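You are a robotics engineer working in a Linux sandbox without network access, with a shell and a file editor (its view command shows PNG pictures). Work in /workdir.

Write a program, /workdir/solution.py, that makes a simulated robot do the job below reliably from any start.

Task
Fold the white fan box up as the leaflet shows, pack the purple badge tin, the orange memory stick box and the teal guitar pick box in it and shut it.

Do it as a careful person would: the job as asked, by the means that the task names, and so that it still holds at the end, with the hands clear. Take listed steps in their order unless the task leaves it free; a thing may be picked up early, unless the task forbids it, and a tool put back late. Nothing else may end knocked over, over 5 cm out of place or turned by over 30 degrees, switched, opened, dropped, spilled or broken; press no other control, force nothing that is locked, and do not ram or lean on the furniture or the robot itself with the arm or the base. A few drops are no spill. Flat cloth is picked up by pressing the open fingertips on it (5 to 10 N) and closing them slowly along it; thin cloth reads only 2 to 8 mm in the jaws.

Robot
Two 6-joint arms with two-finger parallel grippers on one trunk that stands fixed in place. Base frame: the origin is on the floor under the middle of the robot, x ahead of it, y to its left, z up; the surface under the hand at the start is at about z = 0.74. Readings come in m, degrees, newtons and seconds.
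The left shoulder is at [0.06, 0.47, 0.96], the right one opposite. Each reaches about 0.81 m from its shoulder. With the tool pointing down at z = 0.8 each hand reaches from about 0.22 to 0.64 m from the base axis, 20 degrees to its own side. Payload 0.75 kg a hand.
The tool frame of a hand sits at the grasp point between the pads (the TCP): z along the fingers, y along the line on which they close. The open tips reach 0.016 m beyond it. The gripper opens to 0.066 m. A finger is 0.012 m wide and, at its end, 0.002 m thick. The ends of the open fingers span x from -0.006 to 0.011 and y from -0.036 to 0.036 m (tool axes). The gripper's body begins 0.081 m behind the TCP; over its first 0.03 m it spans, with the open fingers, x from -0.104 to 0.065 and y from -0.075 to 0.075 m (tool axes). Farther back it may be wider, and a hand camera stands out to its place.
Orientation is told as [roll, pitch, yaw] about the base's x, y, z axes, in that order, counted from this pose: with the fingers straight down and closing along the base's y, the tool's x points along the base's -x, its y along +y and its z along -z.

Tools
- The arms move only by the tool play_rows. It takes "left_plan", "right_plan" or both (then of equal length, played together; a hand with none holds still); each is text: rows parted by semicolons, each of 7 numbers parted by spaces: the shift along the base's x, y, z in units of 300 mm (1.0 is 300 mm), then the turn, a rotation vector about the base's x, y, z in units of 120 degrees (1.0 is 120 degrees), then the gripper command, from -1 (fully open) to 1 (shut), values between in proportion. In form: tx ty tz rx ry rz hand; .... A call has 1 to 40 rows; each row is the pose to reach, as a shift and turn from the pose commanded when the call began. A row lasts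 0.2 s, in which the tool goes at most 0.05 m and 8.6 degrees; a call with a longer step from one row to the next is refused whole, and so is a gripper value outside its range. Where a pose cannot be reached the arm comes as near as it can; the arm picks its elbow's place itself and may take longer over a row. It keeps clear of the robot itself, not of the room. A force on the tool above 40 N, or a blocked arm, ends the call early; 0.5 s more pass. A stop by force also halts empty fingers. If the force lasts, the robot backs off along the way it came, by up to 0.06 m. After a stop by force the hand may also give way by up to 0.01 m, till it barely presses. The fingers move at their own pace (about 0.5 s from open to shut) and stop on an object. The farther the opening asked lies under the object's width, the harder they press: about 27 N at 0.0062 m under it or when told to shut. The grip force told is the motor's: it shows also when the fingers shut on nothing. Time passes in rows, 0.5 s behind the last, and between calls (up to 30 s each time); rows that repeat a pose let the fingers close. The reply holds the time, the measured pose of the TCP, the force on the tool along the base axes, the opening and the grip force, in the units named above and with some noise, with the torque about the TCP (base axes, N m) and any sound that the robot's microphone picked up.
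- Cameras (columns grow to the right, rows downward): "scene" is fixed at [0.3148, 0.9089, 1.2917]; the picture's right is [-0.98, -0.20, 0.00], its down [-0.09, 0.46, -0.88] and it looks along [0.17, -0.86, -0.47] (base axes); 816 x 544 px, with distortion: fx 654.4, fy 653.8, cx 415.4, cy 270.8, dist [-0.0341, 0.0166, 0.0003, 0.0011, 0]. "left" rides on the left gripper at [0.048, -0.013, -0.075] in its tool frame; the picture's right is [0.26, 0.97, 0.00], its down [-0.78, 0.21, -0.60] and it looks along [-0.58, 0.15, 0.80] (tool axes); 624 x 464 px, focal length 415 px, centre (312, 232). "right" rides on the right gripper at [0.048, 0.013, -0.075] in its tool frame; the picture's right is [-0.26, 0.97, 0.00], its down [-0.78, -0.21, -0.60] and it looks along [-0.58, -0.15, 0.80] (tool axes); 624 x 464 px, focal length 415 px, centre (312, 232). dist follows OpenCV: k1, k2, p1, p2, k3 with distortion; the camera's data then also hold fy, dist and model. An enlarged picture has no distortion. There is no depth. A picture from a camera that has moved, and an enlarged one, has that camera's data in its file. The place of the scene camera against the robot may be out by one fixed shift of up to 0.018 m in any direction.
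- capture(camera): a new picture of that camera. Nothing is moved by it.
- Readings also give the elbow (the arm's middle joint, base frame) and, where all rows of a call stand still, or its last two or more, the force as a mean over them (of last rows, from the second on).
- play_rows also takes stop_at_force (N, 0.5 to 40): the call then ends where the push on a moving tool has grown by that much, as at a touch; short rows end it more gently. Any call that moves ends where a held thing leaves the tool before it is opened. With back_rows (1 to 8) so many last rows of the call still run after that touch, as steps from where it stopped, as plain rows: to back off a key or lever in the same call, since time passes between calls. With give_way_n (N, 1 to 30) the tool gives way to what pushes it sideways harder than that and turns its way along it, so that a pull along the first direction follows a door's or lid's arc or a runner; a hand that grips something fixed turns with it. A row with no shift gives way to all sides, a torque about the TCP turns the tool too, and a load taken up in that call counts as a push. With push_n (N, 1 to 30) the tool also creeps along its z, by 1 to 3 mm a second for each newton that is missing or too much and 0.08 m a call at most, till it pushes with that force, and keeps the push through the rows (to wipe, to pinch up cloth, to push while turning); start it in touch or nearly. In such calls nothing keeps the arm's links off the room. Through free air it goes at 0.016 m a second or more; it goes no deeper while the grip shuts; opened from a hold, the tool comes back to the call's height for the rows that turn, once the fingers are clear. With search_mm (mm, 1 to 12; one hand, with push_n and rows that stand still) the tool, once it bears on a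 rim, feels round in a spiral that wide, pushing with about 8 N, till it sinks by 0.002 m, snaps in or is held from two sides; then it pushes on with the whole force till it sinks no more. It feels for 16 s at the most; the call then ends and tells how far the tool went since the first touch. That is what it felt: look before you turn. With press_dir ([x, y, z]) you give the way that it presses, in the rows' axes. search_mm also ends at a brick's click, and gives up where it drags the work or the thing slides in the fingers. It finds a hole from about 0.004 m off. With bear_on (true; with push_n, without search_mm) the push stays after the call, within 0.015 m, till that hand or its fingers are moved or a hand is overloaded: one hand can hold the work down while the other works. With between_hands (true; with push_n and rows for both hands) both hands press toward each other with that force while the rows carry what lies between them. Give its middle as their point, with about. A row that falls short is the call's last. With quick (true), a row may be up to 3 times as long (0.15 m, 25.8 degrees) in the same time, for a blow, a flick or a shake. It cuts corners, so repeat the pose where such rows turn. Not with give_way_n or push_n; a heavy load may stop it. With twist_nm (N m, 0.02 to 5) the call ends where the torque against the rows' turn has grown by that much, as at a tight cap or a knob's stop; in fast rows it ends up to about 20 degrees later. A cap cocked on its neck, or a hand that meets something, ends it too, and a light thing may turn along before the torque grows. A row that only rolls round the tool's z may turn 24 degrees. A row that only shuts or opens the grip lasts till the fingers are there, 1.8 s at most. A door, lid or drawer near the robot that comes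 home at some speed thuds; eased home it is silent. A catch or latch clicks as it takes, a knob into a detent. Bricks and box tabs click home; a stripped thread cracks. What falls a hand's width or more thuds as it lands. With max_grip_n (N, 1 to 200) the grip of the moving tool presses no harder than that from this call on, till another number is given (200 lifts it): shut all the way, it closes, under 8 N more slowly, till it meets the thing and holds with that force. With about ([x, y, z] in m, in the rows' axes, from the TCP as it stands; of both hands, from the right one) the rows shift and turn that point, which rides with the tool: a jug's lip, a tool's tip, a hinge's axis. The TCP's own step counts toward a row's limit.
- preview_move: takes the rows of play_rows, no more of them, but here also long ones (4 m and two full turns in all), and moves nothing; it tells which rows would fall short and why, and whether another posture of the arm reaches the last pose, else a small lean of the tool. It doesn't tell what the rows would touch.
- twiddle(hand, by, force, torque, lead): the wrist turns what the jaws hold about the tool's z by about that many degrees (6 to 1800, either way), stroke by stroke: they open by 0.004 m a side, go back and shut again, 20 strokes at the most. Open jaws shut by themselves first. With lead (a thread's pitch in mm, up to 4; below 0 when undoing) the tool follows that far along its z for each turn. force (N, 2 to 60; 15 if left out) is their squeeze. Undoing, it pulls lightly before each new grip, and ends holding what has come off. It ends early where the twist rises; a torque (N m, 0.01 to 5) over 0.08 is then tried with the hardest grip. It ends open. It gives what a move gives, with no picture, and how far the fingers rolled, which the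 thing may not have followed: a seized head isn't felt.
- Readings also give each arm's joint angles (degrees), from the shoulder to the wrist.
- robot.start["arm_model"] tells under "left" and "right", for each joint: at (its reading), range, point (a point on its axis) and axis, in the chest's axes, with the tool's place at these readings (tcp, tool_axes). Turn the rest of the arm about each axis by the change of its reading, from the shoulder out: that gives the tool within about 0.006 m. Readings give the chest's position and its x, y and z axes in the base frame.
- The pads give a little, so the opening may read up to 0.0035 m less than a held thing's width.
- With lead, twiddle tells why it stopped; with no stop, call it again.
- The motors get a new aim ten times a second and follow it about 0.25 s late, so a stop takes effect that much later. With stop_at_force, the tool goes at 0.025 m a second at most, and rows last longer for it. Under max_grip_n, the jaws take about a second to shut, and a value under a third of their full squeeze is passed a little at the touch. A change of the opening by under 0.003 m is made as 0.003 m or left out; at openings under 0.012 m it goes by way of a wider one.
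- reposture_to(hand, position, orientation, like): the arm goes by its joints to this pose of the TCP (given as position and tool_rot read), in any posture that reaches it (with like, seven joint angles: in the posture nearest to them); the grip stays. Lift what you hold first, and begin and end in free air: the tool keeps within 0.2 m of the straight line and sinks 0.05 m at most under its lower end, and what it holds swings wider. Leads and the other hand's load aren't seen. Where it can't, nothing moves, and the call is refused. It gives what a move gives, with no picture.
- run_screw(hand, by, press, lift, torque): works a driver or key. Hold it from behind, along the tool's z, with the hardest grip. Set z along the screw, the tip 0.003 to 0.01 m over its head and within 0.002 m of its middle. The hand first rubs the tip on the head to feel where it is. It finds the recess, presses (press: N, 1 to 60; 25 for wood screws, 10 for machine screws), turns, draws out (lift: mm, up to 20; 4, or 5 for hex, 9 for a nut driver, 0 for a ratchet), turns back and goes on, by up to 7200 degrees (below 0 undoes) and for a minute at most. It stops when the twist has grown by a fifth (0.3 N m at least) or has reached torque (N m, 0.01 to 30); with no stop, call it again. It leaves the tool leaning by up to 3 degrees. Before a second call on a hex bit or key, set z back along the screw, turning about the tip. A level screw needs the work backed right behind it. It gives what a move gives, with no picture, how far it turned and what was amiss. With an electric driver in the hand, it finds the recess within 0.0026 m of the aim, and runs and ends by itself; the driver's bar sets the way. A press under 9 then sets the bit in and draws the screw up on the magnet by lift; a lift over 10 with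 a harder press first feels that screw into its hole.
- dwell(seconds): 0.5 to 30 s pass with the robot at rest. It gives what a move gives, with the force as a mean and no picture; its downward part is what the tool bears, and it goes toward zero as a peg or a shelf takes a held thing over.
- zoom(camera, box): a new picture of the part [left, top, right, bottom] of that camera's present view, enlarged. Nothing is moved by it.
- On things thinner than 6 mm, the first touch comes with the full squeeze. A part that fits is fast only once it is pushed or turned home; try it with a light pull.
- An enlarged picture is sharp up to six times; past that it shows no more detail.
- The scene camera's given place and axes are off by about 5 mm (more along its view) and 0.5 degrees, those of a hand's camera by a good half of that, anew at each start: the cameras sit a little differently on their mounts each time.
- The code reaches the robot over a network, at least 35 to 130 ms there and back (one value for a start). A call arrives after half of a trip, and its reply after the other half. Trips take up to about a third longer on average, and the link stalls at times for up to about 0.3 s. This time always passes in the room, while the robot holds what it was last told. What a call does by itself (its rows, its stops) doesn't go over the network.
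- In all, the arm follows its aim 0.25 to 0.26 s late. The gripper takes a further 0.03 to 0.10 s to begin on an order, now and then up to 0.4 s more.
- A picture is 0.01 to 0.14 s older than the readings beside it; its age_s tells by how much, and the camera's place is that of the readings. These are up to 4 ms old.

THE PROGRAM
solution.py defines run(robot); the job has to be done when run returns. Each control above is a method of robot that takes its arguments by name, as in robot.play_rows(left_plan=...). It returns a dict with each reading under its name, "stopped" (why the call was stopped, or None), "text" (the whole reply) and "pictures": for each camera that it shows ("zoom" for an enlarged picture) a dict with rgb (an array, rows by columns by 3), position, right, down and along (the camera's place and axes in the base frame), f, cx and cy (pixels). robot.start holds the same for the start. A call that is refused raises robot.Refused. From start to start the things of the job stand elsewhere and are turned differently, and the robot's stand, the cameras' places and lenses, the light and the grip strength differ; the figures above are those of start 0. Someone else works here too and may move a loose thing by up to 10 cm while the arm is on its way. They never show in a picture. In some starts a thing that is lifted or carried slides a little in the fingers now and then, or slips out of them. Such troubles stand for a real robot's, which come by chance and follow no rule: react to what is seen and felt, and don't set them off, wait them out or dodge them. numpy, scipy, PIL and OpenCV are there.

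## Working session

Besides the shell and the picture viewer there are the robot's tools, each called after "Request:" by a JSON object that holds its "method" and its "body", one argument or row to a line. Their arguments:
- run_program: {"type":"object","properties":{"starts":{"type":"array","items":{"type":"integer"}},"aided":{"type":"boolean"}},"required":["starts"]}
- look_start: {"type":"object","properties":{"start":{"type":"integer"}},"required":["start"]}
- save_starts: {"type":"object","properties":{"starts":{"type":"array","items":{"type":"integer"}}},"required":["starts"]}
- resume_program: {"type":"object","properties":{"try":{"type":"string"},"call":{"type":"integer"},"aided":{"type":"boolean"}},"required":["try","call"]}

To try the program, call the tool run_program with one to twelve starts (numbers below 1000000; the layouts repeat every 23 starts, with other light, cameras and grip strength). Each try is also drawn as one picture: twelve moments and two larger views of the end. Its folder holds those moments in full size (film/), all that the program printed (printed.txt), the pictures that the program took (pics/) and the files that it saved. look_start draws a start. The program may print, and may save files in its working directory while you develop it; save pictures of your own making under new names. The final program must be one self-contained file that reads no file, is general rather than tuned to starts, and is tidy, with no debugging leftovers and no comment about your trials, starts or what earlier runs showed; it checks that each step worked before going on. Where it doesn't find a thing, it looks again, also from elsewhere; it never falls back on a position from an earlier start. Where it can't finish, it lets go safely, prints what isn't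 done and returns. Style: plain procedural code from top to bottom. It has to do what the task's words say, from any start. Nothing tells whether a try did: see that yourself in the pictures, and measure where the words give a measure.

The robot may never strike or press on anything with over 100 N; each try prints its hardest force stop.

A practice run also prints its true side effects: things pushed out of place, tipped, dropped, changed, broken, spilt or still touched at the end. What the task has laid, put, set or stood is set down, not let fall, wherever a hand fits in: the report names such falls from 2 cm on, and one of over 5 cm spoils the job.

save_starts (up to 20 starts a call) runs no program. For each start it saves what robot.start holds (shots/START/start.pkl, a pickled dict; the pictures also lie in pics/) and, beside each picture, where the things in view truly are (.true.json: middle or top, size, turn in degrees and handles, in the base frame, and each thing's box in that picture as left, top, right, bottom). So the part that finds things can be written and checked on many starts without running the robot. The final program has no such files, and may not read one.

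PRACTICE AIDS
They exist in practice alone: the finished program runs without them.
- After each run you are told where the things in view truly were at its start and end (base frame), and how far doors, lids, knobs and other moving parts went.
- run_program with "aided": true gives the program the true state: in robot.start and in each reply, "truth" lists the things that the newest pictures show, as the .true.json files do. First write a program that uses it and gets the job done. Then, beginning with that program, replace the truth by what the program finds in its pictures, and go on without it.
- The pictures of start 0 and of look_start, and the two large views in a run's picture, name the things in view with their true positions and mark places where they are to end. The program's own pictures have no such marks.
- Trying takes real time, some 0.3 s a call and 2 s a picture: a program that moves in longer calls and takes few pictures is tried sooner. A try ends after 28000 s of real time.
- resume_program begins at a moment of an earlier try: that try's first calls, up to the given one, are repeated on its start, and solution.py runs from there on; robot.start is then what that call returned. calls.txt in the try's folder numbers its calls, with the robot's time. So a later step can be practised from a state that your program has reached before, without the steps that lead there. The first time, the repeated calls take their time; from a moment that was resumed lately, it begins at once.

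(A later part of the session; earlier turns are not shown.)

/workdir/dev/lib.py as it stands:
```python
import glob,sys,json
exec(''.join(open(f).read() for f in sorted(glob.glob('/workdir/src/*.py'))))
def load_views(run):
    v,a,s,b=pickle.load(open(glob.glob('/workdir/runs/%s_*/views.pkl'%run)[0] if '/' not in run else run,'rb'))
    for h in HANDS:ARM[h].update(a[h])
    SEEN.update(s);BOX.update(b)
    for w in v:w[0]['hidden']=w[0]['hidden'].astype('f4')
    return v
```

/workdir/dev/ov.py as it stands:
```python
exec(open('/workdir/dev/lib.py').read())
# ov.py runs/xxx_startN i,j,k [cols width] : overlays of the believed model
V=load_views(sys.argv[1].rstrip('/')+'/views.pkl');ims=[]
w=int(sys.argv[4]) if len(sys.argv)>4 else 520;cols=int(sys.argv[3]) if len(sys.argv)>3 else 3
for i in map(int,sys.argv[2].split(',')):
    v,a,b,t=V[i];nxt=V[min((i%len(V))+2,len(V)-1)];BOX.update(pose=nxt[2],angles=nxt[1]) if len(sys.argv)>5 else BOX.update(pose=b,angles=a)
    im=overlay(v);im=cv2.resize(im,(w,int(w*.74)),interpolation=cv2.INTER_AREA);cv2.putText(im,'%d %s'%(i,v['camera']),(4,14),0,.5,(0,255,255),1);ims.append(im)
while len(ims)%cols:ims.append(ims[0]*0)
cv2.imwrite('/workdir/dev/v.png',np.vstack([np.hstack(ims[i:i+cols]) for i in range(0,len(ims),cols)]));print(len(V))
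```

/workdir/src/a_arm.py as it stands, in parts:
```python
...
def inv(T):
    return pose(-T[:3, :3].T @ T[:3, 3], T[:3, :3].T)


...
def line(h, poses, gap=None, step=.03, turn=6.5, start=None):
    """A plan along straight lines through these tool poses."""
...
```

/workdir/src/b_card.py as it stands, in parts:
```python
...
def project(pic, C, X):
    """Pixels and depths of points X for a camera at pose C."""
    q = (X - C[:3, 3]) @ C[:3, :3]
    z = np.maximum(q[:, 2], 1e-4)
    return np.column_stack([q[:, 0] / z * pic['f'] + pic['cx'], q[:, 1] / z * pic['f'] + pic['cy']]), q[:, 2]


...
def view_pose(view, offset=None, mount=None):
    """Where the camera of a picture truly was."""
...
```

View /workdir/dev/v.png

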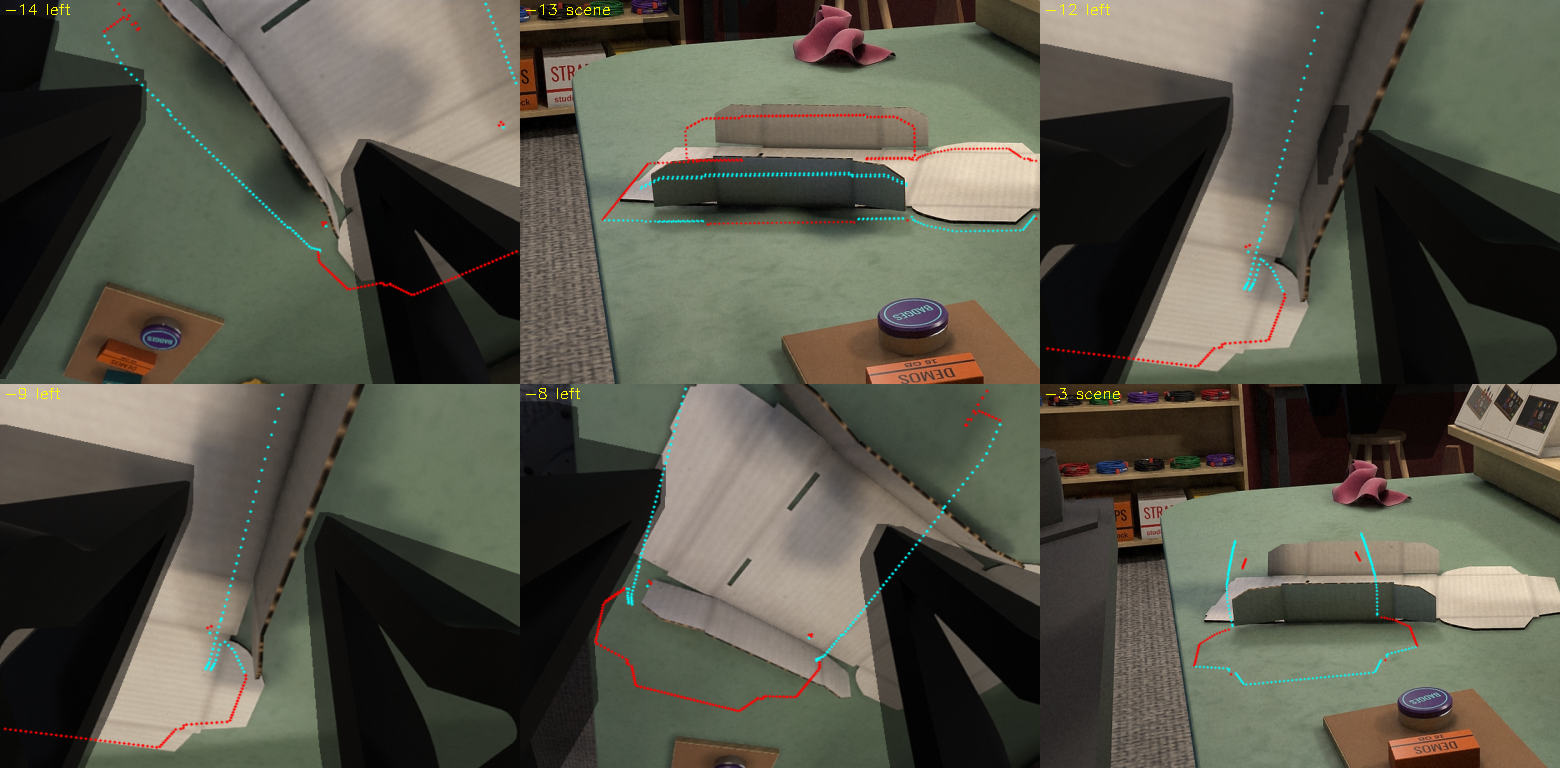

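```bash
cd /workdir && python3 dev/ov.py runs/090_start2 -22,-21,-20,-19,-18,-17 3 520; grep -A12 "== crease_front" runs/090_start5/log.txt | cut -c1-150; sed -n 18,25p runs/090_start5/log.txt | cut -c1-150; grep -B2 -A3 "MOVED" runs/090_start6/log.txt runs/090_start9/log.txt -h | cut -c1-150
```

```text
139
== crease_front t564 box 407 405 171 sR=83 F=37 T=30 I=44
SAVED t4 call 343
r0.99/0 carried rm25 t576 sL=86 @[-4 -16] | tip [-92 1 80] err [1 1 -3] F [-0 1 -4] gap 28/0N
LOST 0.42
  sv 0.74 0.74 []  |pe -0 1 -0.3 TRUE I=44(47) T=30(27)
brought t580 box 407 405 171 F=36
r0.99/0 carried rm25 t590 @[-3 -16] | tip [-92 2 80] err [1 2 -3] F [1 1 -4] gap 28/0N
LOST 0.44
  sv 0.73 0.73 []  |pe -1 1 -0.1 TRUE I=44(47) T=30(27)
brought t594 box 406 405 171 
r0.98/0 carried rm25 t604 @[-3 -16] | tip [-90 -0 80] err [2 -0 -3] F [-0 -0 -4] gap 28/0N
LOST 0.45
  sv 0.73 0.73 []  |pe -1 1 -0.1 TRUE I=44(47) T=30(27)
r0.81/2 r0.83/0 sL 81>165 rm25 an42 (46/0) t167 sL=150 feL=-29 beL=-29 @[-2 -0] | tip [-55 2 9] err [-10 -0 6] F [-9 -12 34] gap 11/13N
ENDED stopped in row 2 (left hand): the force on the tool passed its limit a
  sv 0.54 0.42 [12.] sL=94 |pe -29 -1 -0.7 TRUE sL=85(94) feL=-14(0) beL=-14(0)
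r0.01/1 MOVED
LOST 0.44
  sv 0.60 0.69 []  |pe 1 -1 0.3 TRUE feL=-14(0) beL=-14(0)
r0.98/1 r0.98/0 sR -0>55 rm25 an14 (58/9) t194 sR=53 beL=-14 @[2 0] | tip [75 2 4] err [2 -1 1] F [3 -3 30] gap 52/10N
  sv 0.74 0.78 [138.] sR=23 |pe 2 -1 0.2 TRUE feL=-14(0) beL=-14(0)
right 0.58 [-0.28  0.43  0.11 -0.52 -1.26  1.4 ] [-1.03 -0.46  1.09 -1.76  2.69  2.17]
right 0.58 [-0.25  0.47  0.05 -0.52 -1.24  1.39] [-1.04 -0.46  1.07 -1.8   2.67  2.14]
MOVED
  sv 0.60 0.60 []  |pe -6 -4 0.3 TRUE feR=-10(0) beR=-10(0) feL=-10(0)
right 0.65 [-0.25  0.44 -0.1  -0.54 -1.1   1.33] [-1.54 -1.26  2.64 -2.72  2.69  2.23]
  sv 0.83 0.84 [37. 37. 37. 21.] feL=-10 feR=-10 beL=-10 beR=-10 |pe -6 -5 0.2
--
SILENT right [ 6.  9. 32.]
hold rm3 t638 @[0 -5] | tip [1 251 11] err [-2 -3 8] F [-1 -3 22] gap 28/0N
r0.26/2 MOVED
  sv 0.72 0.68 []  |pe -3 -1 0.5
r0.87/1 r0.92/0 F 19>68 rm25 an12 (59/9) t655 F=61 T=39 @[4 0] | tip [-1 -58 4] err [2 -1 1] F [7 -4 29] gap 52/9N
  sv 0.80 0.70 [52.] F=30 |pe -2 -1 0.6
```

View /workdir/dev/v.png

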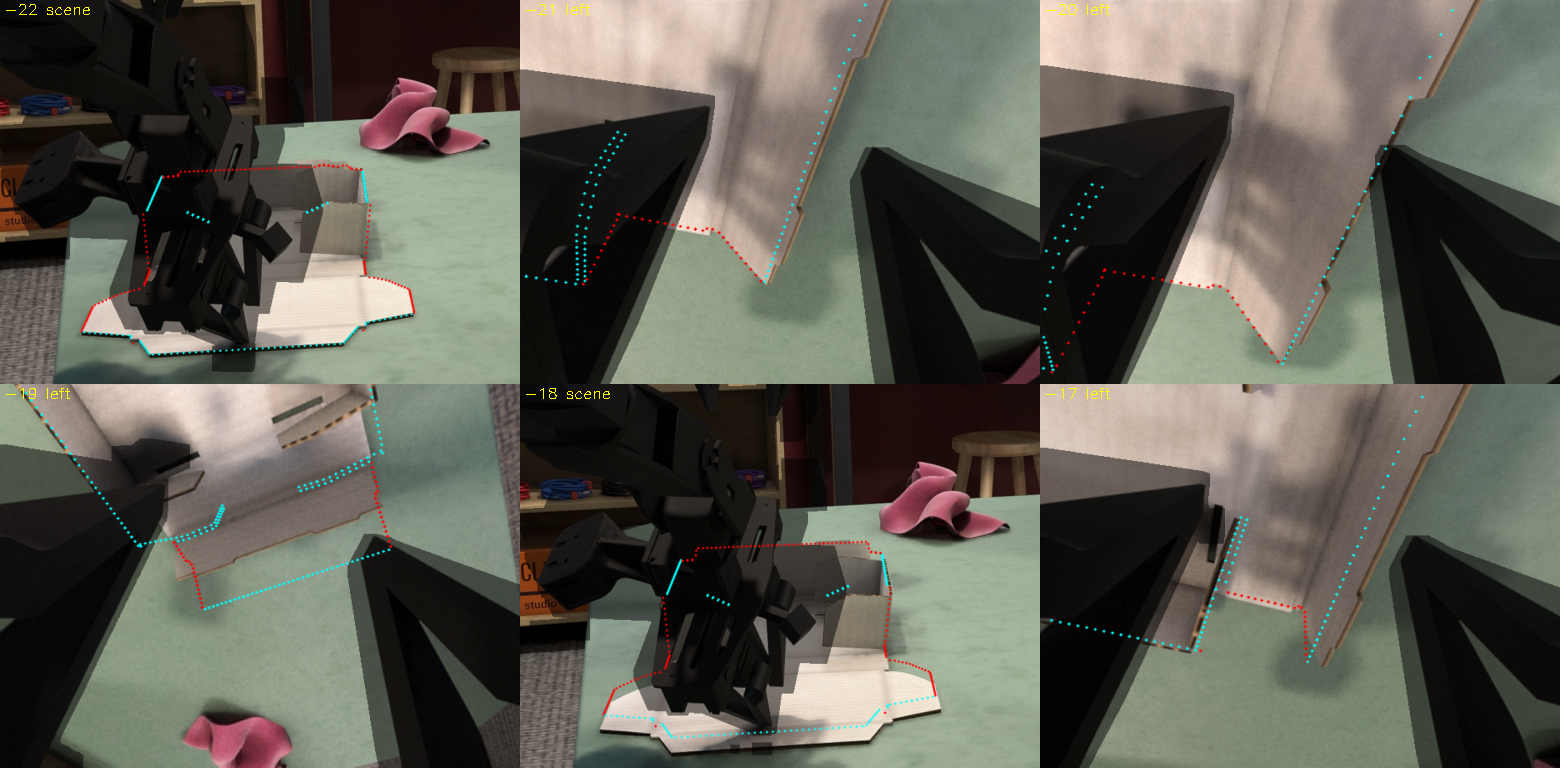

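```bash
cd /workdir && python3 dev/ov.py runs/090_start2 -16,-15,-14,-13,-12,-10 3 520
```

```text
139
```

View /workdir/dev/v.png

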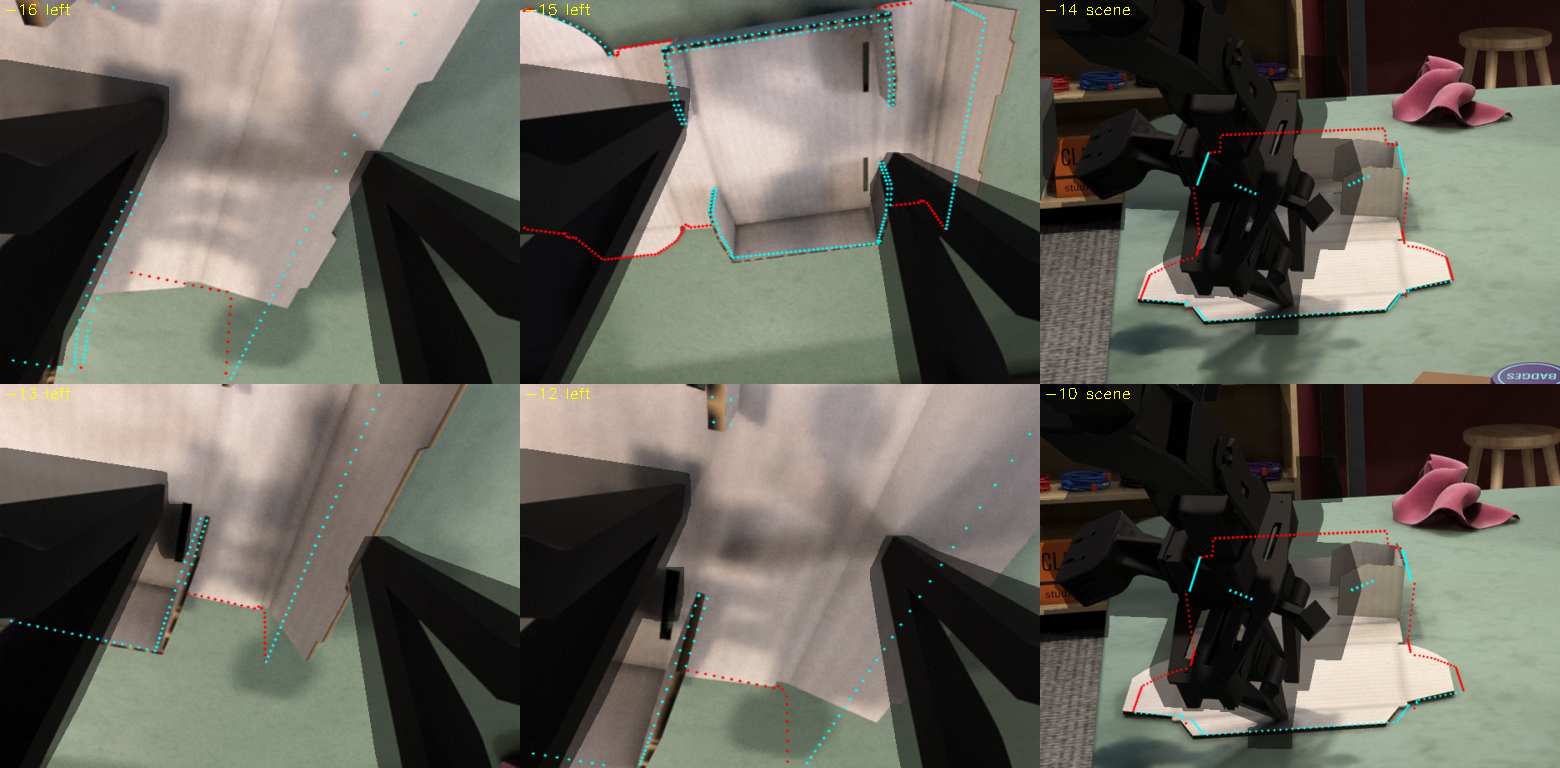

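```bash
cd /workdir && cat > dev/rect.py <<'E'
exec(open('/workdir/dev/lib.py').read())
V=load_views('runs/090_start3/views.pkl');B=V[10][2];ims=[]
S=6
for v,a,b,t in V[1:9]:
    C=inv(B)@view_pose(v);u,w=np.meshgrid(np.arange(-95*S,95*S)/S/1000,np.arange(-175*S,-150*S)/S/1000)
    px,z=project(v,C,np.c_[u.ravel(),w.ravel(),np.full(u.size,.003)])
    im=cv2.remap(v['rgb'][...,::-1],px[:,0].reshape(u.shape).astype('f4'),px[:,1].reshape(u.shape).astype('f4'),cv2.INTER_CUBIC)
    for x in range(-90,91,10):cv2.line(im,((x+95)*S,0),((x+95)*S,12),(0,0,255));cv2.putText(im,str(x),((x+95)*S-10,24),0,.35,(0,255,255))
    for y in (-170,-164.3,-160):cv2.line(im,(0,int((y+175)*S)),(30,int((y+175)*S)),(0,0,255));cv2.line(im,(550,int((y+175)*S)),(590,int((y+175)*S)),(0,0,255))
    if (im.mean(2)>120).mean()>.4:ims.append(im)
cv2.imwrite('dev/v.png',np.vstack(ims[:3]))
E
python3 dev/rect.py; for s in 8 9; do grep -B3 -A1 "LOST 0.09\|LOST 0.14" runs/090_start$s/log.txt | cut -c1-150; done; for s in 7 8 9; do grep -A1 "== crease_front" runs/090_start$s/log.txt | head -1; grep "roll rm\|^shut t\|seated" runs/090_start$s/log.txt | cut -c1-150; done
```

```text
  sv 0.69 0.77 [113.] sR=71 |pe -11 -1 0.7 TRUE feL=-12(0) beL=-12(0)
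r0.97/1 r0.97/0 sR 71>165 rm25 an42 (49/0) t327 sR=147 feL=-12 feR=-20 beL=-12 beR=-20 @[14 3] | tip [55 -0 9] err [11 -3 6] F [7 -16 36] gap 13/13N
ENDED stopped in row 2 (left hand): the force on the tool passed its limit a
LOST 0.09
  sv 0.75 0.71 [51.] sR=81 |pe -10 -4 0.9 TRUE feR=-8(0) feL=-12(0) beR=-8(0) beL=-12(0)
  sv 0.74 0.79 [113.] sL=74 |pe -1 2 0.3
r0.92/1 r0.93/1 sL 74>165 rm25 an42 (49/0) t248 sL=148 feL=-25 beL=-25 @[-2 -0] | tip [-55 2 10] err [-11 -0 7] F [-9 -11 35] gap 13/14N
ENDED stopped in row 2 (left hand): the force on the tool passed its limit a
LOST 0.14
  sv 0.83 0.77 [79.] sL=82 |pe -1 3 0.4 TRUE feL=-8(0) beL=-8(0)
== crease_front t608 box 403 390 169 sR=84 F=38 T=30 I=41
r0.79/1 roll rm24 t619 sL=88 feL=92 feR=92 F=91 T=68 I=91 @[2 5] | tip [-39 -50 19] err [-2 -1 0] F [-3 -2 7] gap 22/3N
shut t627 sL=88 feL=90 feR=90 F=90 T=67 I=112 @[2 5] | tip [-38 -62 19] err [-1 -1 -0] F [-2 -0 -0] gap 9/11N
2.0 2.1 2.2 2.3 seated True t663 T=86 I=95 @[0 -2] | tip [62 -60 48] err [1 2 -0] F [-4 2 25] gap 0/24N
== crease_front t650 box 400 383 170 F=39 T=27 I=44
r0.63/3 roll rm25 t663 feL=92 feR=92 F=91 T=56 I=100 @[-5 13] | tip [-40 -47 20] err [-3 1 2] F [-3 -1 11] gap 22/4N
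shut t668 sL=88 feL=90 feR=90 F=91 T=58 I=122 @[-3 12] | tip [-38 -61 19] err [-1 1 -0] F [-0 0 0] gap 8/30N
1.9 2.0 2.1 2.3 seated True t700 T=85 I=96 @[3 0] | tip [60 -62 49] err [-1 -1 1] F [-5 2 24] gap 0/22N
== crease_front t682 box 399 399 171 sR=84 F=34 T=27 I=44
roll rm24 t694 feL=90 feR=90 F=88 T=36 @[-0 2] | tip [-38 -64 54] err [0 0 0] F [5 0 4] gap 21/0N
shut t696 sL=88 feL=89 feR=89 F=83 T=62 I=65 @[0 -1] | tip [-36 -56 43] err [0 0 0] F [1 1 -4] gap 22/2N
r0.74/5 roll rm25 t725 feL=92 feR=92 F=91 T=75 I=83 @[3 -0] | tip [-38 -50 19] err [-1 -1 1] F [-3 -2 8] gap 22/2N
shut t732 feL=90 feR=90 F=90 T=70 I=110 @[3 -0] | tip [-38 -63 19] err [-0 -1 -0] F [-2 -0 -0] gap 9/8N
1.4 1.6 1.6 1.7 seated True t766 T=86 I=95 @[-3 3] | tip [62 -62 48] err [1 -0 -0] F [3 -1 26] gap 0/26NTraceback (most recent call last):
  File "/workdir/dev/rect.py", line 11, in <module>
    cv2.imwrite('dev/v.png',np.vstack(ims[:3]))
                            ~~~~~~~~~^^^^^^^^^
    return _nx.concatenate(arrs, 0, dtype=dtype, casting=casting)
           ~~~~~~~~~~~~~~~^^^^^^^^^^^^^^^^^^^^^^^^^^^^^^^^^^^^^^^
ValueError: need at least one array to concatenate
```

View /workdir/dev/v.png

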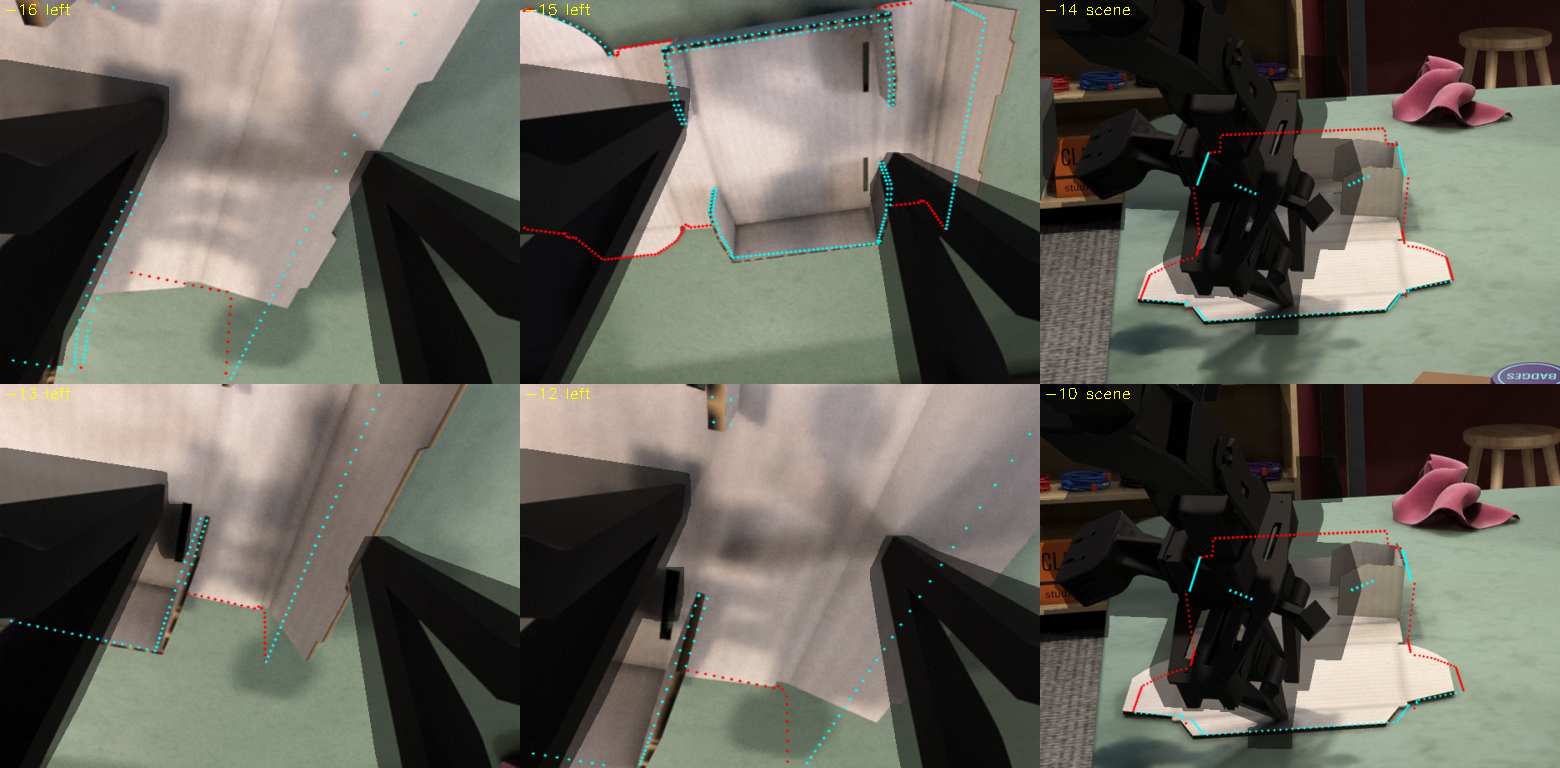

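```bash
cd /workdir && sed -i 's/B=V\[10\]\[2\]/B=V[9][2]/; s/if (im.mean(2)>120).mean()>.4:ims.append(im)/ims.append(im)/; s/np.vstack(ims\[:3\])/np.vstack(sorted(ims,key=lambda i:-i.mean())[:3])/' dev/rect.py && python3 dev/rect.py; grep -A12 "== crease_front" runs/090_start9/log.txt | cut -c1-170
```

```text
== crease_front t682 box 399 399 171 sR=84 F=34 T=27 I=44
SAVED t4 call 414
r0.67/1 ENDED stopped in row 5 (left hand): the force on the tool passed its limit a
roll rm24 t694 feL=90 feR=90 F=88 T=36 @[-0 2] | tip [-38 -64 54] err [0 0 0] F [5 0 4] gap 21/0N
ENDED stopped in row 4 (left hand): the force on the tool passed its limit a
shut t696 sL=88 feL=89 feR=89 F=83 T=62 I=65 @[0 -1] | tip [-36 -56 43] err [0 0 0] F [1 1 -4] gap 22/2N
  sv 0.83 0.60 [6.] F=49 |pe -3 -1 0.4 TRUE I=44(70)
SILENT right [ -4.  -7. -21.]
hold rm3 t712 I=44 @[1 -5] | tip [1 250 12] err [-2 -4 9] F [-1 -4 25] gap 28/0N
r0.74/5 roll rm25 t725 feL=92 feR=92 F=91 T=75 I=83 @[3 -0] | tip [-38 -50 19] err [-1 -1 1] F [-3 -2 8] gap 22/2N
shut t732 feL=90 feR=90 F=90 T=70 I=110 @[3 -0] | tip [-38 -63 19] err [-0 -1 -0] F [-2 -0 -0] gap 9/8N
hauled t748 T=68 I=112 @[1 -1] | tip [-38 -65 20] err [-2 0 -0] F [-4 -2 6] gap 8/33N
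r0.78/6 top rm8 gap 26 t758 T=68 I=112 @[-2 4] | tip [62 -63 50] err [1 -1 1] F [7 -4 28] gap 0/25N
```

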